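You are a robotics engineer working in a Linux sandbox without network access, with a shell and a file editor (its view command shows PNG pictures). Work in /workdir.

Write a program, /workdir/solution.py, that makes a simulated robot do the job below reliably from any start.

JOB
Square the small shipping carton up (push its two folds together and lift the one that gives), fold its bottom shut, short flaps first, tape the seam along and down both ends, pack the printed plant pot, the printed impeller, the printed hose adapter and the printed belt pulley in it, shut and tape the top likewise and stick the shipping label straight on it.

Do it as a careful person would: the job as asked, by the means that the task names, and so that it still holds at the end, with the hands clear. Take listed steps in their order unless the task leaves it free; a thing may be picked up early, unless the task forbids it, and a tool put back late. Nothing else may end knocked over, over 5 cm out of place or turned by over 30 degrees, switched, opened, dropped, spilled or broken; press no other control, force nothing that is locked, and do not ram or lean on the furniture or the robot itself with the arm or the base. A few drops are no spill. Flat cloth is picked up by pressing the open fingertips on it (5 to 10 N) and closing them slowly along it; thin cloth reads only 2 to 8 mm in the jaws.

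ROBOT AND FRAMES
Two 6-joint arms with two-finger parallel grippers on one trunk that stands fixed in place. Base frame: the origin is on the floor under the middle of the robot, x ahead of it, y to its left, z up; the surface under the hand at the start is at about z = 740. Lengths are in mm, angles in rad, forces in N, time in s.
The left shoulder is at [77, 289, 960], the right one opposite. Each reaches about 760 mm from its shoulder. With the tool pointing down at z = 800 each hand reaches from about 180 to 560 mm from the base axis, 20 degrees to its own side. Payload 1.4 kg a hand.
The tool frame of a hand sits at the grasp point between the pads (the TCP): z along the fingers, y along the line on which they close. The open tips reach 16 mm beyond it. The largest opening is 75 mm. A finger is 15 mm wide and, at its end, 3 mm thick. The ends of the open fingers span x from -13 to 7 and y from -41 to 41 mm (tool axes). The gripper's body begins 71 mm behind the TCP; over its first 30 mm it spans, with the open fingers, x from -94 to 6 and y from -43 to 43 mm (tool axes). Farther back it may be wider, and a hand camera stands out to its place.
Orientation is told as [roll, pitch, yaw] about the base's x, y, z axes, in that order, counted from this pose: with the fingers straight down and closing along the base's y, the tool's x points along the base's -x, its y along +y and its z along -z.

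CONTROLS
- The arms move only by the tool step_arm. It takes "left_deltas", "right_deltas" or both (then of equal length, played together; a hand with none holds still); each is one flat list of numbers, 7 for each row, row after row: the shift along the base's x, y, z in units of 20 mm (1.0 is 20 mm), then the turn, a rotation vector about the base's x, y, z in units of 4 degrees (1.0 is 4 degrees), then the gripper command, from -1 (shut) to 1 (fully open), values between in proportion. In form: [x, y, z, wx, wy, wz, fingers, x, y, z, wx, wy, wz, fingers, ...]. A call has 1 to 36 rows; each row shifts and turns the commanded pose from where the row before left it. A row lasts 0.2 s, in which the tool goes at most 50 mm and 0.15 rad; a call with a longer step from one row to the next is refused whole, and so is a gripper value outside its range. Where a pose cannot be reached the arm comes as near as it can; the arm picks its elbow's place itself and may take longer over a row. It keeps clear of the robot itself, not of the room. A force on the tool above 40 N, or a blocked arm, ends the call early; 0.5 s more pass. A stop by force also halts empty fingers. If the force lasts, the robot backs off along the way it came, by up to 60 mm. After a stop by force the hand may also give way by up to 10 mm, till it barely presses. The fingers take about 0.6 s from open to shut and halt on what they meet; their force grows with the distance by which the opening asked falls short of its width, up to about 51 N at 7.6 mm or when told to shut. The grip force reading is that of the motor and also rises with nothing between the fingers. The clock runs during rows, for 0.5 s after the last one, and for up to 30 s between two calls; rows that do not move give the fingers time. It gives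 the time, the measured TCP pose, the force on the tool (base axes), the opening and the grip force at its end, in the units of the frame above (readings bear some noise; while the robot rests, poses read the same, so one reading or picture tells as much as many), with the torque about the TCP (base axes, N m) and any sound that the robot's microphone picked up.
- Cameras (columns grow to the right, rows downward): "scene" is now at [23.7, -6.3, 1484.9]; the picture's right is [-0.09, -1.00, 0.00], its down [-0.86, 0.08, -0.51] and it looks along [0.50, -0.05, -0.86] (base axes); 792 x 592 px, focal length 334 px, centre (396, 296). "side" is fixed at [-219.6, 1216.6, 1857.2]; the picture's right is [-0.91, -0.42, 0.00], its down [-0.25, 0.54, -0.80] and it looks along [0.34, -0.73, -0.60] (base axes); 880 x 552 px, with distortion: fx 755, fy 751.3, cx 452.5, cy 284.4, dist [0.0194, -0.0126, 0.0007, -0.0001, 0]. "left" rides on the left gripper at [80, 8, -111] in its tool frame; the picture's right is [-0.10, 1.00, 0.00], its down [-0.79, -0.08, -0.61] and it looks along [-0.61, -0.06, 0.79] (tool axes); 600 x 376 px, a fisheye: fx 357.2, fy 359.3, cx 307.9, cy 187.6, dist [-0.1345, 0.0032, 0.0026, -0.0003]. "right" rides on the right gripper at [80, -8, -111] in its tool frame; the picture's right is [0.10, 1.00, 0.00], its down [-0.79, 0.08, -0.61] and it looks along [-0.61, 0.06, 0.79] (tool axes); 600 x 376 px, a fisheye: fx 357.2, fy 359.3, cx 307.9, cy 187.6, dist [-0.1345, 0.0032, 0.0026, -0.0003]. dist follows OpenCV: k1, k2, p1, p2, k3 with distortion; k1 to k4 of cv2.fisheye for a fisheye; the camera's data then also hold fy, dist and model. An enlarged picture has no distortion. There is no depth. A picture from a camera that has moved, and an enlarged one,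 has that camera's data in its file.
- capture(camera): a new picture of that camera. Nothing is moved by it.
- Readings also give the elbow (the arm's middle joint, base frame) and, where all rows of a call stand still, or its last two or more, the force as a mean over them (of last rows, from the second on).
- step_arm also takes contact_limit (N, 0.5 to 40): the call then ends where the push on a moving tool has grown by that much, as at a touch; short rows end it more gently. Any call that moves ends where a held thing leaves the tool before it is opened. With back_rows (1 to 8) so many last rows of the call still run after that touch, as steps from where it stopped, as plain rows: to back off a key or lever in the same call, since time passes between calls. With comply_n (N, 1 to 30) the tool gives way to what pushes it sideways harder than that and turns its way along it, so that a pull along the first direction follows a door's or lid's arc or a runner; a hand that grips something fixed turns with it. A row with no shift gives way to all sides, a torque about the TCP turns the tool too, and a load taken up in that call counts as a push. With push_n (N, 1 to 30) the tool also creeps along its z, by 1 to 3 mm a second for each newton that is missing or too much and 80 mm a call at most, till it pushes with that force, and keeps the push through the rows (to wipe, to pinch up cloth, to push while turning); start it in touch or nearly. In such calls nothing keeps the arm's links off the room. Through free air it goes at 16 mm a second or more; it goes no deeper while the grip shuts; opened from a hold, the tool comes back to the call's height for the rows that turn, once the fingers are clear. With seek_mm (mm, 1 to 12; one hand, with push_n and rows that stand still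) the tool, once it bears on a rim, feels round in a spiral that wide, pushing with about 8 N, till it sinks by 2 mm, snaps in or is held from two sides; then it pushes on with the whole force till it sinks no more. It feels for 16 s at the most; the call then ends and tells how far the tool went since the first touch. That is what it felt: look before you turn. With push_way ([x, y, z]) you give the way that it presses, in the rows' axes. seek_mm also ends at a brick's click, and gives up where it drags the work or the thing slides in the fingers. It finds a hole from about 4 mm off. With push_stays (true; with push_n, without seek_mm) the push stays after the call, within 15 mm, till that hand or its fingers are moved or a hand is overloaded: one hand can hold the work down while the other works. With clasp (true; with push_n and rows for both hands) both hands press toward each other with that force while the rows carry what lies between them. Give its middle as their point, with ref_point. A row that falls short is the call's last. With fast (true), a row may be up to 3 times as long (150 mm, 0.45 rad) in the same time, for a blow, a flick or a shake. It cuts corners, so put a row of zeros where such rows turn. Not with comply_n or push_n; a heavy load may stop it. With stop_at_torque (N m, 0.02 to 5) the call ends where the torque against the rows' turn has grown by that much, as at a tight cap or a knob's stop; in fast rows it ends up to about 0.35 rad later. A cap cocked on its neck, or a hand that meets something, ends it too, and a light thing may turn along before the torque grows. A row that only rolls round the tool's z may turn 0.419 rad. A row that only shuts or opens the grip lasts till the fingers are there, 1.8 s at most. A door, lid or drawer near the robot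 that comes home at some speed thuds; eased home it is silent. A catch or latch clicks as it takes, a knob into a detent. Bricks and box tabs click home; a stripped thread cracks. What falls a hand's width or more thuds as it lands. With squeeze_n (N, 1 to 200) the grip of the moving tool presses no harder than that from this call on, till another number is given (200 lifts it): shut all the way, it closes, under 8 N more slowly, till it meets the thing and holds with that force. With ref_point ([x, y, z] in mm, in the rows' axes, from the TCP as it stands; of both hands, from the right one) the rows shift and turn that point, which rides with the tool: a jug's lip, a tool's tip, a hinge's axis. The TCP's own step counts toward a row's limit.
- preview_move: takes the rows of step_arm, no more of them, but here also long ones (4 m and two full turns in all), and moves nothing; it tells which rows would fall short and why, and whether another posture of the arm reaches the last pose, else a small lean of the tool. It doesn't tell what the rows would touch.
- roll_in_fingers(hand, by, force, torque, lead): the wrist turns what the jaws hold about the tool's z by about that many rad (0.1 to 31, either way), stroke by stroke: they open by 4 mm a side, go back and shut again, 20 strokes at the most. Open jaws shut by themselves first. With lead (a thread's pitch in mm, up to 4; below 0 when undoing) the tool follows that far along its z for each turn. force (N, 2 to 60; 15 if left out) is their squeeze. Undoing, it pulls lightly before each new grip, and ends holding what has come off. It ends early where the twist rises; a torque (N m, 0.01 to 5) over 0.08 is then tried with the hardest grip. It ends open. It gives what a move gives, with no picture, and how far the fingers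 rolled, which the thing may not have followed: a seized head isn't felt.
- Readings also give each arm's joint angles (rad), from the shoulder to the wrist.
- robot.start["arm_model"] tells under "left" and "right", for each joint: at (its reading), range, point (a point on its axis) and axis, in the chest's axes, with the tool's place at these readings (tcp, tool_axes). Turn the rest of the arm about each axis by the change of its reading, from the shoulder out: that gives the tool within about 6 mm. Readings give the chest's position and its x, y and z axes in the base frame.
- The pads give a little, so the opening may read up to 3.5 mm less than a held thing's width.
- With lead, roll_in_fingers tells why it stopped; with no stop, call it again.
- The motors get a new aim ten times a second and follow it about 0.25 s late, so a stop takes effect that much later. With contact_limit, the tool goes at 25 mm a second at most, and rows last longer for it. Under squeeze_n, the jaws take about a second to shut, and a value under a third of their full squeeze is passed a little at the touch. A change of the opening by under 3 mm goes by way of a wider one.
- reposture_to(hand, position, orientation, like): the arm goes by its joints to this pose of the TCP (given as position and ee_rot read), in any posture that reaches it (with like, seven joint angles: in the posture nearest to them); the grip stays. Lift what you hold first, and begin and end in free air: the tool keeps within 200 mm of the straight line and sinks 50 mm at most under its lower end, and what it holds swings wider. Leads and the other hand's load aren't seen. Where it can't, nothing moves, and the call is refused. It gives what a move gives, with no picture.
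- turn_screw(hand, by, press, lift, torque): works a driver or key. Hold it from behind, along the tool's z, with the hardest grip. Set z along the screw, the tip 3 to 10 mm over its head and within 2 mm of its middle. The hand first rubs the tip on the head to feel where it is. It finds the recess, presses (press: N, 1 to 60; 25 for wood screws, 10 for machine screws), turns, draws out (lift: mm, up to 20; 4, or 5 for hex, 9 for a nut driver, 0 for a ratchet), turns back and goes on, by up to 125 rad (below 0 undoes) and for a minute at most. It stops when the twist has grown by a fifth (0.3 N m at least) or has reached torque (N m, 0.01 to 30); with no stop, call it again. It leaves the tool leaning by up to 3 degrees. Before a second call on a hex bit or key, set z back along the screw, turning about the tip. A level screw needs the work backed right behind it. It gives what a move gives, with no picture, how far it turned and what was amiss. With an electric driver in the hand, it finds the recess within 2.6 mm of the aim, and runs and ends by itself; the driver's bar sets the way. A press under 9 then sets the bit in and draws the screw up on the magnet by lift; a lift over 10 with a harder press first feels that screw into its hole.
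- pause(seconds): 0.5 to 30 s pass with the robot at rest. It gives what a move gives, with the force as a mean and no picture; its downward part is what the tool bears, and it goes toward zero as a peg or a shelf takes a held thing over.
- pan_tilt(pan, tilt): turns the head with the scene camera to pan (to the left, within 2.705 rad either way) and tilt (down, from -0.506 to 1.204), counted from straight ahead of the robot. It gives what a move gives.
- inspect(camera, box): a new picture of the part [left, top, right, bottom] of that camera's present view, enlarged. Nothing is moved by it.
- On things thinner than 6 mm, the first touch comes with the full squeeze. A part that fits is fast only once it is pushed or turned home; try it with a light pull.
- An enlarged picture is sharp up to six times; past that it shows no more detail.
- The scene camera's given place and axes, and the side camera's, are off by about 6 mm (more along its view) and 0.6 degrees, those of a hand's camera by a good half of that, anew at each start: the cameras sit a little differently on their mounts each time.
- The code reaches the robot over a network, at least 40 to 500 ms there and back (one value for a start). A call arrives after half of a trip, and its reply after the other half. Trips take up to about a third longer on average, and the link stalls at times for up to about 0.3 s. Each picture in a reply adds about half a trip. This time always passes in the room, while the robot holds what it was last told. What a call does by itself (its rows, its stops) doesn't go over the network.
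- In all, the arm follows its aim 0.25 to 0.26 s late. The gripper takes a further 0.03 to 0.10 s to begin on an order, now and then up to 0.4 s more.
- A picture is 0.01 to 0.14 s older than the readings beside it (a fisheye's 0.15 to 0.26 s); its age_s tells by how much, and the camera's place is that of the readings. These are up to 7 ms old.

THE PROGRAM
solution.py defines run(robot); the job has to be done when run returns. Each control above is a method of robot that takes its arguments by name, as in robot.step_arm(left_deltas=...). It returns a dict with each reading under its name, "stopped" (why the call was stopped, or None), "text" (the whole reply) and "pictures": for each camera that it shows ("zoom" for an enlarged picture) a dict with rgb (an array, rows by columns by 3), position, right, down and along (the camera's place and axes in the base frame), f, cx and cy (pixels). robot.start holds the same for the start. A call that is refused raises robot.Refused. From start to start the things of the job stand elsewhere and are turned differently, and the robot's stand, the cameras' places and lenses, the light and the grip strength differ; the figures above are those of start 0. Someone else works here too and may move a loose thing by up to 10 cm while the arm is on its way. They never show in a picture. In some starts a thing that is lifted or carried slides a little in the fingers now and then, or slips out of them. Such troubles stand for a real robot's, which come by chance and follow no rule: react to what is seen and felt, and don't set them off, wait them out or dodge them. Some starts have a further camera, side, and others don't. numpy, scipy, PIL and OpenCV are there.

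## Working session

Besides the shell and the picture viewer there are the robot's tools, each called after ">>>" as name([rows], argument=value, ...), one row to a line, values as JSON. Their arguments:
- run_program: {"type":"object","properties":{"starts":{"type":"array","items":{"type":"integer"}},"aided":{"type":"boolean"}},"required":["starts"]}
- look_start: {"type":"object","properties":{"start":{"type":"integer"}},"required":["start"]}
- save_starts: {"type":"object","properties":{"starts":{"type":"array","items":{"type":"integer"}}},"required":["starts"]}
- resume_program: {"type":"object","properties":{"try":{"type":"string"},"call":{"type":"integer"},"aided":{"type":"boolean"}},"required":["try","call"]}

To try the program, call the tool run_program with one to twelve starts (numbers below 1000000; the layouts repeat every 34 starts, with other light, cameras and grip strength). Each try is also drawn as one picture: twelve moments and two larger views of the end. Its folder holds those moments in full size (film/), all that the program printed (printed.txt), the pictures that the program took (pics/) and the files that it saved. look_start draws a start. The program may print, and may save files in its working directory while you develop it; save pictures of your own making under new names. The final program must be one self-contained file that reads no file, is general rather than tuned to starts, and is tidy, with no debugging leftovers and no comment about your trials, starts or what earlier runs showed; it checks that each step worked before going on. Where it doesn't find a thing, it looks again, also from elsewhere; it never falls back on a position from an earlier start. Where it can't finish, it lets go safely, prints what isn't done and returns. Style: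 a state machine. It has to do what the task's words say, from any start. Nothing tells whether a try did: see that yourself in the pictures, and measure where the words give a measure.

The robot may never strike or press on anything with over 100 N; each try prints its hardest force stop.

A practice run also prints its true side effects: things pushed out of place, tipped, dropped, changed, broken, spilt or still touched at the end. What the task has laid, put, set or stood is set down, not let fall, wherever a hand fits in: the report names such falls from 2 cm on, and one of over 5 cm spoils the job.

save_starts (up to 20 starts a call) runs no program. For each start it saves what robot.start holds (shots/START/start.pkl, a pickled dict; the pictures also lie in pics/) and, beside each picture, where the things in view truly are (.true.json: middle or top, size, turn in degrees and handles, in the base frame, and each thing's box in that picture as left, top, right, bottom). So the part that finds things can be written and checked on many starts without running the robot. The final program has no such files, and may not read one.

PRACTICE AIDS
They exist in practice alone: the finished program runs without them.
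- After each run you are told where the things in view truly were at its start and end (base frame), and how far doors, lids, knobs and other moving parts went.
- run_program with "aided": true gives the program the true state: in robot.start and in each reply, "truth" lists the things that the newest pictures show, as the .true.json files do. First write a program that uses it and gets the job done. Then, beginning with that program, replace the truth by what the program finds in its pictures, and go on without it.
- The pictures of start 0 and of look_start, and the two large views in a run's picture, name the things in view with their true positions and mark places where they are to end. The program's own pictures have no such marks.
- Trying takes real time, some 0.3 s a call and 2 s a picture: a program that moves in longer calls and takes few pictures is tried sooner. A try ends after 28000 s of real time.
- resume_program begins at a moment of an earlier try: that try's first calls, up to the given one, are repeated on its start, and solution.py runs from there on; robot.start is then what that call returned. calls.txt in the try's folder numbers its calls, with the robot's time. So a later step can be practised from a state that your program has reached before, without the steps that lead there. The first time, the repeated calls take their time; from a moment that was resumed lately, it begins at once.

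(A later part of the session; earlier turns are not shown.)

```bash
cd /workdir; cat src/20_vision.py
```

```text
# ---------------------------------------------------------------- pictures

# Colours after white balance: hue from, hue to, saturation from, to, brightness from, to (the table's is 1).
COLOURS = {"purple": (245, 295, .3, 1, .08, 2), "red": (345, 12, .42, 1, .12, 2), "green": (95, 160, .3, 1, .08, 2),
           "yellow": (38, 58, .5, 1, .2, 2), "orange": (18, 37, .56, 1, .15, 2), "brown": (18, 44, .2, .56, .12, 1.6),
           "card": (18, 44, .2, 1, .1, 1.8), "black": (0, 360, 0, 1, 0, .22),
           "grey": (0, 360, 0, .14, .42, 2), "tan": (18, 52, .1, 1, .1, 1.8), "navy": (195, 255, .1, .55, .08, .8)}


class View:
    """A picture with its camera; mount is the camera's small error in place (mm) and turn (degrees), in its own axes."""

    def __init__(self, picture, mount=np.zeros(6), white=None):
        given = np.column_stack([picture[k] for k in ("right", "down", "along")])
        self.position = vec(picture["position"]) + given @ mount[:3]
        self.axes = given @ Rotation.from_rotvec(np.radians(mount[3:])).as_matrix()
        self.focal = vec(picture["f"], picture.get("fy", picture["f"]))
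        self.centre = vec(picture["cx"], picture["cy"]) - .5
        self.rgb = np.asarray(picture["rgb"], np.float32)
        self.size = self.rgb.shape[:2]
        self.white = white
        self.seen = np.ones(self.size, np.uint8)
        self.hsv = None

    def pixels(self, points):
        local = (points - self.position) @ self.axes
        return self.centre + self.focal * local[..., :2] / np.maximum(local[..., 2:], 1)

    def on_level(self, pixels, z):
        slopes = (np.asarray(pixels, float) - self.centre) / self.focal
        rays = slopes @ self.axes[:, :2].T + self.axes[:, 2]
        return self.position + rays * (z - self.position[2]) / rays[..., 2:]

    def sample(self, image, points):
        """The image's values where the points (rows by columns by 3) show; NaN outside of it."""
        at = self.pixels(points).astype(np.float32)
        return cv2.remap(np.asarray(image, np.float32), at[..., 0], at[..., 1], cv2.INTER_LINEAR, borderValue=(np.nan,) * 3)

    def find_white(self):
        """The table's colour: the middle one of the bright, colourless pixels that show the table's level."""
        grid = np.stack(np.meshgrid(np.arange(200., 750, 8), np.arange(-450., 450, 8), [TABLE]), -1)[:, :, 0]
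        colours = self.sample(self.rgb, grid).reshape(-1, 3)
        colours = colours[np.isfinite(colours).all(1)]
        plain = colours[colours.min(1) > .72 * colours.max(1)]
        if len(plain) < 20:
            return np.full(3, 140, np.float32)
        return np.median(plain[plain.sum(1) > .6 * np.percentile(plain.sum(1), 85)], 0)

    def colour(self, *names):
        if self.hsv is None:
            white = self.find_white() if self.white is None else self.white
            self.hsv = cv2.split(cv2.cvtColor(cv2.GaussianBlur(self.rgb, (0, 0), .7) / white, cv2.COLOR_RGB2HSV))
        hue, saturation, value = self.hsv
        mask = np.zeros(self.size, bool)
        for h0, h1, s0, s1, v0, v1 in (COLOURS[name] for name in names):
            mask |= ((hue - h0) % 360 <= (h1 - h0 if h1 > h0 else h1 + 360 - h0)) & (saturation >= s0) & (saturation <= s1) \
                & (value >= v0) & (value <= v1)
        return mask

    def silhouette(self, bodies):
        """The mask of some convex bodies, each given by its points."""
        mask = np.zeros(self.size, np.uint8)
        for body in bodies:
            hull = cv2.convexHull(np.clip(self.pixels(body) * 16, -1e6, 1e6).astype(np.int32))
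            cv2.fillConvexPoly(mask, hull, 1, cv2.LINE_8, 4)
        return mask

    def hide(self, bodies):
        self.seen[self.silhouette(bodies) > 0] = 0

    def hide_spheres(self, spheres, grown=10):
        depths = (spheres[:, :3] - self.position) @ self.axes[:, 2]
        for (u, v), depth, radius in zip(self.pixels(spheres[:, :3]), depths, spheres[:, 3]):
            if depth > 60 and abs(u) + abs(v) < 1e4:
                stretch = math.hypot(1, norm((vec(u, v) - self.centre) / self.focal))
                cv2.circle(self.seen, (int(u), int(v)), int((radius + grown) * stretch * self.focal[0] / depth), 0, -1)

    def evidence(self, mask, neutral=None):
        """+1 where the mask is set, -1 where it is not, and 0 where nothing can be told."""
        votes = np.where(mask, 1, -1).astype(np.float32) * self.seen
        return votes if neutral is None else votes * (mask | ~neutral)

    def blobs(self, mask, z, least_area):
        """The middles of the mask's patches on a level, largest first."""
        _, _, stats, middles = cv2.connectedComponentsWithStats((mask & (self.seen > 0)).astype(np.uint8))
        found = []
        for area, middle in sorted(zip(stats[1:, 4], map(tuple, middles[1:])), reverse=True)[:30]:
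            point = self.on_level(middle, z)
            if area * (norm(point - self.position) / self.focal[0]) ** 2 > least_area:
                found.append(point)
        return found


class Match:
    """Fits a model to a picture. The model gives, for its parameters, a list of convex bodies for each evidence."""

    def __init__(self, view, model, *evidences):
        self.view, self.model, self.evidences = view, model, evidences

    def score(self, values):
        return sum(cv2.mean(evidence, mask)[0] * cv2.countNonZero(mask)
                   for evidence, mask in zip(self.evidences, map(self.view.silhouette, self.model(values))))

    def best(self, guesses, step):
        values = vec(max(guesses, key=self.score))
        for scale in (1, .3):
            simplex = np.vstack([values, values + np.diag(vec(step) * scale)])
            values = minimize(lambda v: -self.score(v), values, method="Nelder-Mead",
                              options=dict(initial_simplex=simplex, xatol=.2, fatol=2, maxfev=70 * len(values))).x
        return values

    def quality(self, values):
        """The share of the model's visible silhouette that has the right colour; 0 where little of it shows."""
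        masks = [self.view.silhouette(bodies) > 0 for bodies in self.model(values)]
        votes = np.concatenate([evidence[mask] for evidence, mask in zip(self.evidences, masks)])
        return float((votes > 0).sum() / max(np.count_nonzero(votes), .35 * len(votes), 1))

    def spill(self, values):
        """The share of a rim round the silhouette that has the model's colour too."""
        mask = self.view.silhouette(self.model(values)[0])
        width = max(3, int(.2 * math.sqrt(mask.sum())))
        rim = cv2.dilate(mask, np.ones((2 * width + 1,) * 2, np.uint8)) > cv2.dilate(mask, np.ones((3, 3), np.uint8))
        return float((self.evidences[0][rim] > 0).mean()) if rim.any() else 1.0


def find_mount(pictures):
    """The head camera's error, from where the edges of the robot's own dark plate show."""
    rim = [(PLATE_FRONT, PLATE_SIDE, PLATE_TOP), (PLATE_FRONT, -PLATE_SIDE, PLATE_TOP),
           (PLATE_BACK, -PLATE_SIDE, PLATE_TOP), (PLATE_BACK, PLATE_SIDE, PLATE_TOP)]
    points = np.vstack([np.linspace(a, b, 34)[1:-1] for a, b in zip(rim, rim[1:] + rim[:1])])
    outward = np.repeat([X, -Y, -X, Y], 32, 0)
    cameras = [{**picture, "rgb": np.zeros((1, 1, 3))} for picture in pictures]
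    mount = np.zeros(6)
    for reach, noise in ((28, 4), (10, 1.5), (5, .8)):
        edges = []
        for picture in pictures:
            view = View(picture, mount)
            lines = points[:, None] + np.arange(-reach - 4, reach + 4.1, .5)[:, None] * outward[:, None]
            red = cv2.GaussianBlur(view.sample(view.rgb[..., 0], lines), (9, 1), 1.5)
            brighter = np.nan_to_num((red[:, 8:] - red[:, :-8]) / (red[:, :-8] + 25)) > .3
            good = np.isfinite(red).all(1) & brighter.any(1)
            at = np.nan_to_num((red[:, 5:-3] - red[:, 3:-5]) * brighter).argmax(1) + 4
            edges.append((good, view.pixels(lines[np.arange(len(at)), at])[good]))

        def misfit(trial):
            gaps = [((View(camera, trial).on_level(pixels, PLATE_TOP) - points[good]) * outward[good]).sum(1)
                    for camera, (good, pixels) in zip(cameras, edges)]
            return np.concatenate(gaps + [trial / vec(4, 4, 8, .4, .4, .4)])

        mount = least_squares(misfit, mount, loss="cauchy", f_scale=noise).x
    return mount


def find_bench(view):
    """The spot where the yellow line meets the table's front edge, with x along the line."""
    grid = np.stack(np.meshgrid(np.arange(150., 1150, 2), np.arange(-700., 900, 2), [TABLE]), -1)[:, :, 0]
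    yellow = (np.nan_to_num(view.sample(view.colour("yellow"), grid)) > .4).astype(np.uint8)
    lines = cv2.HoughLines(yellow, 1, math.pi / 360, 90)
    if lines is None:
        return None
    offset, angle = lines[0, 0]
    rows, columns = np.nonzero(yellow)
    on_line = np.abs(columns * math.cos(angle) + rows * math.sin(angle) - offset) < 7
    dx, dy, x, y = cv2.fitLine(grid[rows[on_line], columns[on_line], :2].astype(np.float32), cv2.DIST_HUBER, 0, .01, .01)[:, 0]
    line = Spot(float(x), float(y), wrap(azimuth((dx, dy)), 180))
    ahead = np.arange(-700., 0, 1)
    strip = line.put(np.stack(np.meshgrid(ahead, np.arange(-750., 0, 10), [0.]), -1)[:, :, 0])
    grey = np.nan_to_num(view.sample(view.colour("grey"), strip)) > .5
    grey &= strip[..., 0] > view.on_level(view.pixels(vec(PLATE_FRONT, 0, PLATE_TOP)), TABLE)[0]
    first = [ahead[row.argmax()] for row in cv2.erode(grey.astype(np.uint8), np.ones((1, 7), np.uint8)) if row.any()]
    if len(first) < 10:
        return None
    return Spot(*line.at(np.percentile(first, 30) - 6)[:2], line.yaw)


def work_top(bench, height=0):
    """The part of the table on which the job's things stand."""
    return bench.put(corners((3, -1010, 0), (620, 75, height)))


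def find_gun(view, bench):
    inside = view.silhouette([work_top(bench)]) > 0
    roll = view.evidence(view.colour("orange", "red") & inside, view.colour("black"))
    handle, roller = view.evidence(view.colour("red") & inside), view.evidence(view.colour("black", "tan"))

    def model(v):
        return [[Spot(*v).put(body + GUN_HALF * Z)] for body in (GUN_ROLL, GUN_HANDLE, GUN_ROLLER)]

    match = Match(view, model, roll, handle, roller)
    for middle in view.blobs(view.colour("orange") & inside, TABLE + 35, 3000)[:3]:
        guesses = [(*(middle + shift * X - rot(Z, yaw) @ vec(33, 11, 0))[:2], yaw) for yaw in range(-180, 180, 8) for shift in (0, 20)]
        values = match.best(guesses, (8, 8, 4))
        if match.quality(values) > .75:
            return Spot(*values)
    return None


def refine_gun(view, gun):
    """The gun's spot and the table's height as a hand's camera sees them, or None where it is not about there."""
    def model(v):
        return [[Spot(*v[:3]).put(body + (GUN_HALF + v[3]) * Z)] for body in (GUN_ROLL, GUN_HANDLE)]

    match = Match(view, model, view.evidence(view.colour("orange", "red")), view.evidence(view.colour("red")))
    values = match.best([(gun.x + x, gun.y + y, gun.yaw, 0) for x in (-12, 0, 12) for y in (-12, 0, 12)], (6, 6, 3, 6))
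    return (Spot(*values[:3]), values[3]) if match.quality(values) > .8 and abs(values[3]) < 25 else None


def part_match(view, part, mask):
    """A part's model: its place, and optionally how high it seems to stand."""
    drums = [drum(0, 0, *d) for d in part.drums]
    return Match(view, lambda v: [[body + (v[0], v[1], TABLE + sum(v[2:])) for body in drums]], view.evidence(mask, view.colour("black")))


def find_part(view, part, bench):
    mask = view.colour(part.colour) & (view.silhouette([work_top(bench)]) > 0)
    match = part_match(view, part, mask)
    width = int(28 * view.focal[0] / (view.position[2] - TABLE)) | 1
    found = []
    for middle in view.blobs(cv2.blur(mask.astype(np.float32), (width, width)) > .6, TABLE + part_size(part)[1] / 2, 20)[:6]:
        values = match.best([middle[:2]], (6, 6))
        found.append((match.quality(values) - match.spill(values), *values))
    return Spot(*max(found)[1:], 0) if found and max(found)[0] > .6 else None


def refine_part(view, part, spot):
    """A part's spot and the table's height as a hand's camera sees them, or None where it is not about there."""
    match = part_match(view, part, view.colour(part.colour))
    values = match.best([(spot.x + x, spot.y + y, 0) for x in range(-30, 31, 15) for y in range(-30, 31, 15)], (6, 6, 6))
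    return (Spot(*values[:2], 0), values[2]) if match.quality(values) > .8 and abs(values[2]) < 25 else None


def find_board(view, bench):
    match = Match(view, lambda v: [board_pictures(Spot(*v))], view.evidence(view.colour("tan")))
    guesses = [(*bench.at(ahead, right)[:2], bench.yaw) for ahead in range(240, 540, 25) for right in range(250, 700, 25)]
    values = match.best(guesses, (15, 15, 5))
    return Spot(*values) if match.quality(values) > .6 else None


def find_flat(view, bench):
    """The flat carton; the slots between the flaps of its upper layer tell which way round it lies."""
    brown = view.colour("brown")
    match = Match(view, lambda v: [[Spot(*v).put(corners(FLAT_LOW, FLAT_HIGH))]], view.evidence(brown, view.colour("black")))
    middle_offset = (FLAT_LOW[0] + FLAT_HIGH[0]) / 2
    solid = cv2.morphologyEx(brown.astype(np.uint8), cv2.MORPH_CLOSE, np.ones((7, 7), np.uint8))
    solid = cv2.morphologyEx(solid, cv2.MORPH_OPEN, np.ones((9, 9), np.uint8)) > 0
    for middle in view.blobs(solid & (view.silhouette([work_top(bench)]) > 0), TABLE + 10, 15000)[:2]:
        guesses = [(*(middle + shift * X - middle_offset * heading(yaw))[:2], yaw) for yaw in range(0, 180, 6) for shift in (-15, 10)]
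        values = match.best(guesses, (10, 10, 4))
        if match.quality(values) > .93 and match.spill(values) < .2:
            one = Spot(*values)
            other = Spot(*one.at(2 * middle_offset)[:2], wrap(one.yaw + 180))
            slots = vec([[(FLAT_SLOT + dx, side * y, 10) for dx in range(-8, 9)] for y in range(62, 118, 5) for side in (1, -1)])
            return min(one, other, key=lambda spot: np.nanmean(view.sample(view.hsv[2], spot.put(slots)).min(1)))
    return None


def find_label(view, bench):
    """The label on its dark feeder: its middle, with x towards its free end."""
    dark = view.colour("navy", "black") & (view.silhouette([work_top(bench, 80)]) > 0) & (view.seen > 0)
    speck = np.ones((int(view.focal[0] / 220) | 1,) * 2, np.uint8)
    dark = cv2.morphologyEx(dark.astype(np.uint8), cv2.MORPH_OPEN, speck)
    patches = cv2.findContours(cv2.morphologyEx(dark, cv2.MORPH_CLOSE, speck, iterations=3), cv2.RETR_EXTERNAL, cv2.CHAIN_APPROX_SIMPLE)[0]
    paper = cv2.morphologyEx((view.hsv[2] > .8).astype(np.uint8), cv2.MORPH_CLOSE, speck, iterations=3) > 0
    label = LABEL + vec(LABEL_AHEAD, 0, LABEL_HEIGHT)
    for hull in sorted(map(cv2.convexHull, patches), key=cv2.contourArea, reverse=True)[:4]:
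        feeder = cv2.fillConvexPoly(np.zeros(view.size, np.uint8), hull, 1) > 0
        match = Match(view, lambda v: [[Spot(*v).put(FEEDER)], [Spot(*v).put(label)]], view.evidence(feeder), view.evidence(paper))
        for middle in view.blobs(feeder, TABLE + 40, 12000):
            values = match.best([(*middle[:2], yaw) for yaw in range(-180, 180, 8)], (8, 8, 5))
            if match.quality(values) > .85 and match.spill(values) < .1:
                return Spot(*Spot(*values).at(LABEL_AHEAD)[:2], wrap(values[2]))
    return None


def fit_carton(view, guess, shape, extra=(), reach=0):
    """Fits shape(*extra) to the picture near a guess; gives its spot, the extra values and the fit's quality."""
    match = Match(view, lambda v: [[Spot(*v[:3]).put(body) for body in shape(*v[3:])]], view.evidence(view.colour("card"), view.colour("black")))
    shifts = np.arange(-reach, reach + 1, 25)
    guesses = [(guess.x + x, guess.y + y, guess.yaw + yaw, *extra) for x in shifts for y in shifts for yaw in ((-20, 0, 20) if reach else (0,))]
    values = match.best(guesses, (8, 8, 4) + (8,) * len(extra))
    return Spot(*values[:3]), values[3:], match.quality(values) - match.spill(values)


class Eyes:
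    """The head's camera, corrected by its mount's error, and the hands' cameras."""

    def __init__(self, robot, arms):
        self.robot, self.arms = robot, arms
        self.mount, self.white, self.camera = np.zeros(6), None, None

    def picture(self, pan, tilt):
        self.arms.note(self.robot.pan_tilt(pan=pan, tilt=tilt))
        picture = self.robot.capture(camera="scene")["pictures"]["scene"]
        self.camera = View(picture)
        return picture

    def calibrate(self):
        pictures = [self.picture(0, tilt) for tilt in (1.2, 1.05)]
        self.mount = find_mount(pictures)
        self.white = View(pictures[-1], self.mount).find_white()
        return self.view(pictures[-1])

    def view(self, picture):
        view = View(picture, self.mount, self.white)
        for hand in HANDS:
            view.hide_spheres(self.arms.spheres(hand))
        return view

    def overview(self):
        return self.view(self.robot.capture(camera="scene")["pictures"]["scene"])

    def close_up(self, point, half):
        """An enlarged picture that reaches so many mm to either side of a point."""
        rows, columns = self.camera.size
        wide = min(half * self.camera.focal[0] / ((point - self.camera.position) @ self.camera.axes[:, 2]), columns / 2)
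        reach = vec(wide, wide * rows / columns)
        middle = np.clip(self.camera.pixels(point), reach, vec(columns, rows) - reach)
        box = [int(v) for v in (*(middle - reach), *(middle + reach))]
        return self.view(self.robot.inspect(camera="scene", box=box)["pictures"]["zoom"])

    def from_hand(self, hand):
        view = View(self.robot.inspect(camera=hand, box=[60, 38, 540, 338])["pictures"]["zoom"])
        colours = view.rgb[::4, ::4].reshape(-1, 3)
        plain = colours[(colours.min(1) > .72 * colours.max(1)) & (colours.max(1) > 70)]
        view.white = np.median(plain, 0) if len(plain) > 200 else self.white
        return view
```

```bash
cd /workdir; cat src/30_arms.py src/40_poses.py
```

```text
# ---------------------------------------------------------------- the arms

LOWEST = vec(-2.583, -1.536, .035, -1.536, .035, -2.059)
HIGHEST = vec(3.019, 2.059, 3.054, 1.536, 3.107, 2.059)
STIFFNESS = vec(80, 80, 80, 10, 10, 10)                     # N m per rad
UPPER_ARM, FOREARM, FOREARM_BEND = 264.0, math.hypot(245, 60), math.atan2(60, 245)
DOWN = np.diag([-1.0, 1.0, -1.0])
REST = np.radians([0, -30, 100, 35, 90, 0])
TIP = 16.0
SHUT, WIDE = 0.0, 75.0


class Aim(namedtuple("Aim", "position axes loads opening", defaults=((), None))):
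    """Where the tool is to be, the (force, point) pairs that it is to exert there, and how far its fingers open."""

    @property
    def tip(self):
        return self.position + TIP * self.axes[:, 2]

    def shifted(self, shift):
        return Aim(self.position + shift, self.axes, tuple((force, at + shift) for force, at in self.loads), self.opening)

    def back(self, distance):
        return self.free().shifted(-distance * self.axes[:, 2])

    def free(self):
        return self._replace(loads=())

    def pushing(self, force, at=None):
        return self._replace(loads=self.loads + ((force, self.tip if at is None else at),))

    def opened(self, opening):
        return self._replace(opening=opening)


def fingertip(point, tool, opening=None):
    return Aim(point - TIP * tool[:, 2], tool, (), opening)


# What a hand carries, in the tool's frame: spheres round it, its weight and where that acts.
Burden = namedtuple("Burden", "spheres weight centre")


def joints(hand, aim):
    """The joint angles for an aim, and how far it lies inside the arm's reach, roughly in mm."""
    side, x, z = SIDE[hand], aim.axes[:, 0], aim.axes[:, 2]
    wrist = aim.position - 166.3 * z - 44 * x - (60, 300 * side, 960)
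    swing = math.atan2(wrist[1], wrist[0])
    out = vec(math.cos(swing), math.sin(swing), 0)
    yaw = math.asin(max(-1.0, min(1.0, z[1] * out[0] - z[0] * out[1])))
    pitch = (math.atan2(-z[2], z @ out) + math.pi / 2) % (2 * math.pi) - math.pi / 2
    ahead, up = wrist @ out - 20 - 74 * math.cos(pitch), wrist[2] + 74 * math.sin(pitch)
    span = math.hypot(ahead, up)
    bend = math.acos(max(-1.0, min(1.0, (span ** 2 - UPPER_ARM ** 2 - FOREARM ** 2) / (2 * UPPER_ARM * FOREARM))))
    shoulder = math.atan2(ahead, up) - math.atan2(FOREARM * math.sin(bend), UPPER_ARM + FOREARM * math.cos(bend))
    elbow = bend + FOREARM_BEND
    under = -math.sin(pitch) * out - math.cos(pitch) * Z
    roll = math.atan2(x @ cross(z, under), x @ under)
    q = vec(-side * swing, shoulder, elbow, pitch - shoulder - elbow + math.pi / 2, math.pi / 2 + side * yaw, -side * roll)
    return q, min(200 * min((q - LOWEST).min(), (HIGHEST - q).min()), UPPER_ARM + FOREARM - span)


def links(hand, q):
    """The tool's pose at joint angles, with a point on each joint's axis, those axes, and the forearm's start."""
    side = SIDE[hand]
    out = vec(math.cos(q[0]), -side * math.sin(q[0]), 0)
    left = vec(-out[1], out[0], 0)
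    fore, pitch = q[1] + q[2] - math.pi / 2, q[1] + q[2] + q[3] - math.pi / 2
    base = vec(60, 300 * side, 960)
    shoulder = base + 20 * out
    elbow = shoulder + UPPER_ARM * (math.sin(q[1]) * out + math.cos(q[1]) * Z)
    forward, over = math.cos(fore) * out - math.sin(fore) * Z, math.sin(fore) * out + math.cos(fore) * Z
    knuckle = elbow + 245 * forward + 60 * over
    straight, up = math.cos(pitch) * out - math.sin(pitch) * Z, math.sin(pitch) * out + math.cos(pitch) * Z
    wrist = knuckle + 74 * straight
    yaw, roll = side * (q[4] - math.pi / 2), -side * q[5]
    z = math.cos(yaw) * straight + math.sin(yaw) * left
    y = math.cos(yaw) * left - math.sin(yaw) * straight
    x, y = math.sin(roll) * y - math.cos(roll) * up, math.cos(roll) * y + math.sin(roll) * up
    tool = Aim(wrist + 166.3 * z + 44 * x, np.column_stack([x, y, z]))
    points, turns = vec(base, shoulder, elbow, knuckle, wrist, wrist), vec(-side * Z, left, left, left, side * up, -side * z)
    return tool, points, turns, elbow + 50 * forward + 60 * over


def hand_spheres(opening):
    fingers = [(x, side * (opening / 2 + y), z, r) for side in (1, -1) for x, y, z, r in
               ((-3, 0, 8, 8), (-12, 2, -12, 13), (-8, 8, -45, 15), (-40, 8, -42, 15), (-72, 8, -62, 16))]
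    return np.vstack([beads((-44, 0, -166), (-44, 0, -105), 32, 3), beads((10, 0, -110), (62, 0, -112), 10, 4), [(80, 0, -113, 22)],
                      [(x, y, -86, 23) for x in (-75, -44, -12) for y in (-24, 24)], fingers])


def arm_spheres(hand, q, opening=SHUT, burden=None):
    """Spheres round an arm, from the shoulder out, its hand and what that carries."""
    tool, (_, shoulder, elbow, knuckle, wrist, _), turns, forearm = links(hand, q)
    share = np.arange(6)[:, None] / 5
    centres = np.vstack([shoulder + share[1:] * (elbow - shoulder), forearm + share * (knuckle - forearm),
                         (knuckle + wrist) / 2, wrist, wrist + 50 * SIDE[hand] * turns[4]])
    held = HAND_SPHERES[round(opening / 5)]
    held = held.copy() if burden is None else np.vstack([held, burden.spheres])
    held[:, :3] = tool.position + held[:, :3] @ tool.axes.T
    return np.vstack([np.column_stack([centres, ARM_RADII]), held])


ARM_RADII = vec([36, 36, 36, 40, 42] + [38] * 6 + [40, 33, 34])
HAND_SPHERES = [hand_spheres(opening) for opening in range(0, 80, 5)]


def command_for(hand, aim, burden=None):
    """The pose to command so that the soft joints, giving way to the loads, bring the tool to the aim."""
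    loads = aim.loads + (((burden.weight * Z, aim.position + aim.axes @ burden.centre),) if burden else ())
    if not loads:
        return aim
    q = joints(hand, aim)[0]
    nominal, points, turns, _ = links(hand, q)
    torques = sum((np.cross(at - points, force) * turns).sum(1) for force, at in loads) / 1000
    bent = links(hand, q + torques / STIFFNESS)[0]
    return Aim(aim.position + bent.position - nominal.position, bent.axes)


def find_route(start, goal, room, wanted=28):
    """Joint angles that lead from start to goal, by two growing trees; room(q) is the clearance there."""
    ends = [(q, room(q) - 3) for q in (start, goal)]

    def is_free(a, b):
        count = math.ceil(np.abs(b - a).max() / .045) + 1
        for share in sorted(np.linspace(0, 1, count), key=lambda s: abs(s - .5)):
            q = a + share * (b - a)
            if room(q) < min(wanted, *(spare + 60 * np.abs(q - end).max() for end, spare in ends)):
                return False
        return True

    if is_free(start, goal):
        return [goal]
    random = np.random.default_rng(1)
    trees = [[[start]], [[goal]]]
    for attempt in range(1500):
        grown, other = trees[attempt % 2], trees[1 - attempt % 2]
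        target = start + random.random() * (goal - start) + random.normal(size=6) * .6 * min(1.5, .4 + attempt / 100) - vec(0, .3, 0, 0, 0, 0)
        target = np.clip(target, LOWEST + vec(1.2, .4, .5, .1, .3, .05), HIGHEST - vec(1.6, .3, .4, .1, .3, .05))
        branch = min(grown, key=lambda path: norm(path[-1] - target))
        target = branch[-1] + (target - branch[-1]) * min(1, .7 / norm(target - branch[-1]))
        if not is_free(branch[-1], target):
            continue
        grown.append(branch + [target])
        meeting = min(other, key=lambda path: norm(path[-1] - target))
        if is_free(target, meeting[-1]):
            path = (grown[-1] + meeting[::-1])[::1 if attempt % 2 == 0 else -1]
            short = [start]
            while len(path) > 1:
                path = path[next(i for i in range(len(path) - 1, 0, -1) if i == 1 or is_free(path[0], path[i])):]
                short.append(path[0])
            return short[1:]
    return None


class Arms:
    """Moves the two arms and keeps track of what they were last told."""

    def __init__(self, robot):
        self.robot = robot
        self.reading = robot.start
        self.burden = dict.fromkeys(HANDS)
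        self.opening = {hand: self.width(hand) for hand in HANDS}
        self.aim = {hand: self.pose(hand) for hand in HANDS}
        self.command = dict(self.aim)
        self.sounds = []

    def pose(self, hand):
        return Aim(vec(self.reading[hand + "_position"]), Rotation.from_euler("xyz", self.reading[hand + "_ee_rot"]).as_matrix() @ DOWN)

    def width(self, hand):
        return float(self.reading[hand + "_gripper_width"])

    def spheres(self, hand):
        return arm_spheres(hand, joints(hand, self.pose(hand))[0], max(0, min(WIDE, self.width(hand))), self.burden[hand])

    def note(self, reply):
        self.reading = reply
        self.sounds += [line for line in reply["text"].splitlines() if line.startswith("heard")]

    def pause(self, seconds):
        self.note(self.robot.pause(seconds=seconds))

    def move(self, speed=25, turn=7, squeeze=None, **ways):
        """Plays aims (one or a list for each hand) together, at so many mm and degrees a row at the most."""
        ways = {hand: way if isinstance(way, list) else [way] for hand, way in ways.items()}
        rows = {hand: [] for hand in ways}
        for aims in zip(*ways.values()):
            deltas = {}
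            for hand, aim in zip(ways, aims):
                before, after = self.command[hand], command_for(hand, aim, self.burden[hand])
                deltas[hand] = (after.position - before.position, turn_between(before.axes, after.axes))
                self.aim[hand], self.command[hand] = aim, after
                self.opening[hand] = self.opening[hand] if aim.opening is None else aim.opening
            count = max(1, *(math.ceil(max(norm(shift) / speed, norm(angle) / turn)) for shift, angle in deltas.values()))
            for hand, (shift, angle) in deltas.items():
                rows[hand] += [[*shift / count / 20, *angle / count / 4, self.opening[hand] / WIDE * 2 - 1]] * count
        options = {"squeeze_n": squeeze} if squeeze else {}
        for first in range(0, len(next(iter(rows.values()))), 36):
            try:
                self.note(self.robot.step_arm(**{hand + "_deltas": [float(v) for row in rows[hand][first:first + 36] for v in row]
                                                 for hand in ways}, **options))
                fault = self.reading["stopped"] or ("out of reach" in self.reading["text"] and "a pose was out of reach")
            except self.robot.Refused as refusal:
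                fault = str(refusal)
            if fault:
                for hand in ways:
                    self.aim[hand] = self.command[hand] = self.pose(hand)
                raise Trouble(f"the move ended early: {fault}")

    def fingers(self, hand, opening, squeeze=200):
        """Opens or shuts the fingers and gives their width."""
        self.move(squeeze=squeeze, **{hand: self.aim[hand].opened(opening)})
        return self.width(hand)

    def beyond(self, hand, aim, point=None):
        """How far a point that rides with the tool, by default its tip, is from where the aim puts it."""
        point, pose = aim.tip if point is None else point, self.pose(hand)
        return pose.position + pose.axes @ aim.axes.T @ (point - aim.position) - point

    def touch(self, most=30, **feelers):
        """Feels along a way from an aim, for each hand (aim, way[, point]), till the tool bears on something.

        The command leads by 10 mm, and a tool that does not follow it is in touch. Gives how far along the way that is.
        """
        pushes, depths = {}, dict.fromkeys(feelers, 0.0)
        for hand, (aim, way, *point) in feelers.items():
            at = point[0] if point else aim.tip
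            bent = command_for(hand, aim.free().pushing(way, at))
            give = (bent.position + bent.axes @ aim.axes.T @ (at - aim.position) - at) @ way
            force = min(10 / give, 9)
            pushes[hand] = aim.free().pushing(force * way, at).shifted((10 - force * give) * way), way, at
        for _ in range(8):
            self.move(6, **{hand: aim.shifted(depths[hand] * way) for hand, (aim, way, _) in pushes.items()})
            found = {hand: self.beyond(hand, feelers[hand][0], at) @ way for hand, (_, way, at) in pushes.items()}
            if all(abs(found[hand] - depths[hand]) < 3 for hand in feelers):
                return found
            if max(found.values()) > most:
                break
            depths = found
        raise Trouble("nothing was felt where it should be")

    def settle(self, hand):
        """Takes out what the tool, in free air, has come to rest off its aim."""
        aim = self.aim[hand]
        error = aim.position - self.pose(hand).position
        if norm(error) > 2:
            self.move(**{hand: aim.shifted(.8 * error)})

    def travel(self, obstacles, speed=36, **goals):
        """Brings hands to their aims through free air, round the obstacles and each other."""
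        here = {hand: joints(hand, self.pose(hand))[0] for hand in HANDS}
        ways = {}
        for hand, goal in goals.items():
            q, spare = joints(hand, goal)
            if spare < 0:
                raise Trouble(f"the {hand} hand cannot reach {goal.position.round()}")
            other = OTHER[hand]
            beside = arm_spheres(other, here[other], self.opening[other], self.burden[other])

            def room(angles):
                spheres = arm_spheres(hand, angles, WIDE if goal.opening else self.opening[hand], self.burden[hand])
                wrist = spheres[12]
                return min(clearance(spheres, obstacles + TRUNK), separation(spheres, beside) - 20,
                           math.hypot(wrist[0] - 60, wrist[1] - 300 * SIDE[hand]) - 70 if wrist[0] > 0 else -1)

            route = find_route(np.clip(here[hand], LOWEST, HIGHEST), q, room)
            if route is None:
                raise Trouble(f"no way found for the {hand} arm")
            ways[hand], here[hand] = self.spread(hand, [here[hand]] + route, speed), q
        if len(ways) == 2:
            count = max(map(len, ways.values()))
            both = {hand: way + way[-1:] * (count - len(way)) for hand, way in ways.items()}
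            shapes = [[arm_spheres(hand, q, WIDE, self.burden[hand]) for q in both[hand]] for hand in HANDS]
            turns = [both] if min(map(separation, *shapes)) > 50 else [{hand: way} for hand, way in ways.items()]
        else:
            turns = [ways]
        for together in turns:
            self.move(48, 8.4, **{hand: [links(hand, q)[0].opened(goals[hand].opening) for q in way[:-1]] + [goals[hand]]
                                  for hand, way in together.items()})

    @staticmethod
    def spread(hand, route, speed):
        """One set of joint angles a row along a route, slower at its corners and ends."""
        rows = []
        for a, b in zip(route, route[1:]):
            poses = [links(hand, q)[0] for q in np.linspace(a, b, 9)]
            count = 8 * max(max(norm(p.position - o.position) / speed, norm(turn_between(o.axes, p.axes)) / (speed / 4.7))
                            for o, p in zip(poses, poses[1:]))
            pace = np.r_[.5, np.ones(max(0, math.ceil(count - 1))), .5]
            rows += [a + share * (b - a) for share in np.cumsum(pace) / pace.sum()]
        return rows


def rest_aim(hand):
    return links(hand, REST)[0]


# ---------------------------------------------------------------- the poses of each manoeuvre

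SQUARE_ON, ASLANT = 90.0, 135.0           # the seam's heading for two-handed work, and for taping


def outward(hand, point):
    """The level direction from a shoulder to a point."""
    return unit(level(point - (60, 300 * SIDE[hand], 0)))


def from_above(hand, point, tilt, roll=0, opening=None):
    """The fingertips at a point, with the tool leaning away from its shoulder."""
    way = outward(hand, point)
    return fingertip(point, axes(leaning(way, tilt), -way) @ rot(Z, roll), opening)


def drag_aim(hand, flat, height):
    point = flat.at(70 if hand == "left" else -190, 0, height)
    return from_above(hand, point, float(np.clip((norm(level(point - (60, 300 * SIDE[hand], 0))) - 330) / 6, 5, 45)), 0, SHUT)


def pin_aim(flat, across, height):
    """The left fingertips, which slip in between the near flaps and hold the lower one down."""
    return fingertip(flat.at(-20, across, height), axes(.5 * flat.across - .15 * flat.along - .85 * Z, flat.along), SHUT)


def fold_aim(flat, angle, radius=None, height=3):
    """The right fingertips on the fold that gives, with the end wall raised to an angle."""
    radius = 150 - min(20, angle / 2) if radius is None else radius
    lean = .3 + .25 * float(np.clip((angle - 60) / 40, 0, 1))
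    tool = axes(.1 * flat.across + lean * flat.along - (1.02 - .4 * lean) * Z, -flat.across)
    return fingertip(flat.at(-112 - radius * cos(angle), -25, height + radius * sin(angle)), tool, SHUT)


# A quarter turn about the seam's direction, near side up. From the middle of the walls, as the carton is before it:
# how far it reaches down and away from the robot, and where the fingertips go (away, up). Then how far the tools
# dip at first, and how much they point along the seam at first and at last.
Quarter = namedtuple("Quarter", "below beyond axle dip slants")
STAND_UP = Quarter(FLANK, TUBE, (-10, 36), 22, (62, 56))
LAY_DOWN = Quarter(TUBE, FLANK, (-28, 8), 27, (56, 50))
SET_UPRIGHT = Quarter(FLANK, WALL / 2 + 3, (-30, 34), 24, (56, 46))


def clasp_aim(hand, carton, quarter, share, lift=0, gap=0, force=0):
    """Both open fingertips on an end wall, part of the way through a quarter turn."""
    inward, turn = -SIDE[hand] * carton.along, rot(carton.along, 90 * share)
    slant = np.interp(share, (0, 1), quarter.slants)
    tool = turn @ axes(cos(slant) * leaning(carton.across, 90 - quarter.dip) + sin(slant) * inward, inward)
    height = quarter.beyond * sin(90 * share) + quarter.below * cos(90 * share) + lift
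    point = carton.at(SIDE[hand] * (END + gap), 0, height) + turn @ (quarter.axle[0] * carton.across + quarter.axle[1] * Z)
    return fingertip(point, tool, 60).pushing(force * inward)


def carry_aim(hand, carton, lift=0, gap=0, force=0):
    """The shut fingertips high on an end wall, to turn the carton about the vertical."""
    inward = -SIDE[hand] * carton.along
    point = carton.at(SIDE[hand] * (END + gap), 0, UPSIDE_DOWN - 30 + lift)
    if hand == "left":
        tool = axes(.7 * inward + .15 * carton.across - Z, -carton.across - inward)
    else:
        tool = axes(.6 * inward + .85 * outward(hand, point) - Z, inward)
    return fingertip(point, tool, SHUT).pushing(force * inward)


def short_flap_aim(hand, carton, top, angle, gap=0, force=0, radius=50):
    out = SIDE[hand] * carton.along
    up_the_flap, off_the_flap = cos(angle) * Z - sin(angle) * out, cos(angle) * out + sin(angle) * Z
    point = carton.at(SIDE[hand] * 108.5, 0, top - 8) + radius * up_the_flap + (6 + gap) * off_the_flap
    tilt = float(np.interp(angle, (0, 75, 115, 165), (50, 25, 25, 8)))
    return fingertip(point, axes(leaning(-out, tilt), out), SHUT).pushing(-force * off_the_flap)


def pinch_aim(carton, top, angle=0, lift=0, down=0, opening=None):
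    """The left fingers round the end of the far long flap, which is folded in by an angle."""
    t, n = carton.along, carton.across
    up_the_flap = cos(angle) * Z - sin(angle) * n
    tool = axes(-sin(62) * t - cos(62) * up_the_flap, cos(62) * t - sin(62) * up_the_flap)
    aim = Aim(carton.at(80, 74.5, top - 4 + lift) + 50 * up_the_flap, tool, (), opening)
    return aim.pushing(-down * Z, carton.at(30))


def near_flap_aim(carton, top, angle, gap=0, force=0):
    n = carton.across
    up_the_flap, off_the_flap = cos(angle) * Z + sin(angle) * n, sin(angle) * Z - cos(angle) * n
    point = carton.at(-25, -74.5, top - 4) + 58 * up_the_flap + (4 + gap) * off_the_flap
    return fingertip(point, axes(leaning(n, 55 - angle / 3), -n), SHUT).pushing(-force * off_the_flap)


def straddle_aim(carton, height, force=0, opening=None, along=70, across=0):
    """The left fingertips, one on each long flap."""
    return fingertip(carton.at(along, across, height), axes(leaning(-carton.along, 27), -Z), opening).pushing(-force * Z)


def steady_aim(carton, top, force=0):
    """The left fingertips on the far edge of the top, clear of the tape gun at the left end."""
    way = heading(carton.yaw - 215)
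    return fingertip(carton.at(50, 58, top), axes(leaning(way, 55), -way) @ rot(Z, -20), SHUT).pushing(-force * Z)


# A grip on the tape gun's handle: the tool's pose in the gun's frame. The gun is fetched by the plain one and
# works by the reversed one, with the hand's camera towards the roll.
PLAIN_GRIP = Aim(vec(-80, -17, -4), DOWN)
REVERSED_GRIP = Aim(vec(-42, -17, -4), axes(leaning(X, 10), X))


def gun_grip_aim(gun, grip, lift=0, opening=None):
    return Aim(gun.put(grip.position + (GUN_HALF + lift) * Z), gun.axes @ grip.axes, (), opening)


def gun_burden(grip):
    spheres = np.column_stack([(GUN_SPHERES[:, :3] - grip.position) @ grip.axes, GUN_SPHERES[:, 3]])
    return Burden(spheres, 5.5, (vec(25, -5, -3) - grip.position) @ grip.axes)


def roller_aim(carton, grip, along, height, pitch, force=np.zeros(3), across=0):
    """The hand's pose that puts the roller's axis square across the seam; at pitch 0 the gun points straight down."""
    t = carton.along
    x, y = leaning(-t, pitch), -leaning(t, 90 - pitch)
    gun = np.column_stack([x, y, cross(x, y)])
    point = carton.at(along, across, height)
    return Aim(point + gun @ (grip.position - ROLLER), gun @ grip.axes).pushing(force, point)


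def part_aim(part, spot, way, tilt, height=0, opening=None):
    """The fingers round a part, the tool leaning along a way with its camera trailing."""
    return Aim(spot.at(0, 0, height + part.grip + TIP * cos(tilt)), axes(leaning(way, tilt), -way), (), opening)


def part_burden(part, tilt):
    radius, height = part_size(part)
    down = vec(sin(tilt), 0, cos(tilt))
    return Burden(np.r_[down * (part.grip + TIP * cos(tilt) - height / 2), radius + 3][None], 0, np.zeros(3))


# Where each part goes in the carton (along, across), and how far the tool leans so that the hand fits in.
SLOTS = {IMPELLER: (-71, 17, 34), PULLEY: (73, -17, 35), ADAPTER: (28, 16, 15), POT: (-21, -16, 11)}


def slot_aim(part, carton, height, along=None):
    slot, across, tilt = SLOTS[part]
    spot = Spot(*carton.at(slot if along is None else along, across)[:2], 0)
    return part_aim(part, spot, -SIDE[part.hand] * carton.along, tilt, height)


def label_aim(label, height, skew, tilt, depth=13, opening=None):
    """The left fingers above and below the label's free end, coming at it from an angle to its length."""
    way = heading(label.yaw + 180 + skew)
    return fingertip(label.at(LABEL_LENGTH / 2, 0, height) + depth * way, axes(leaning(way, 90 - tilt), cross(Z, way)), opening)
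```

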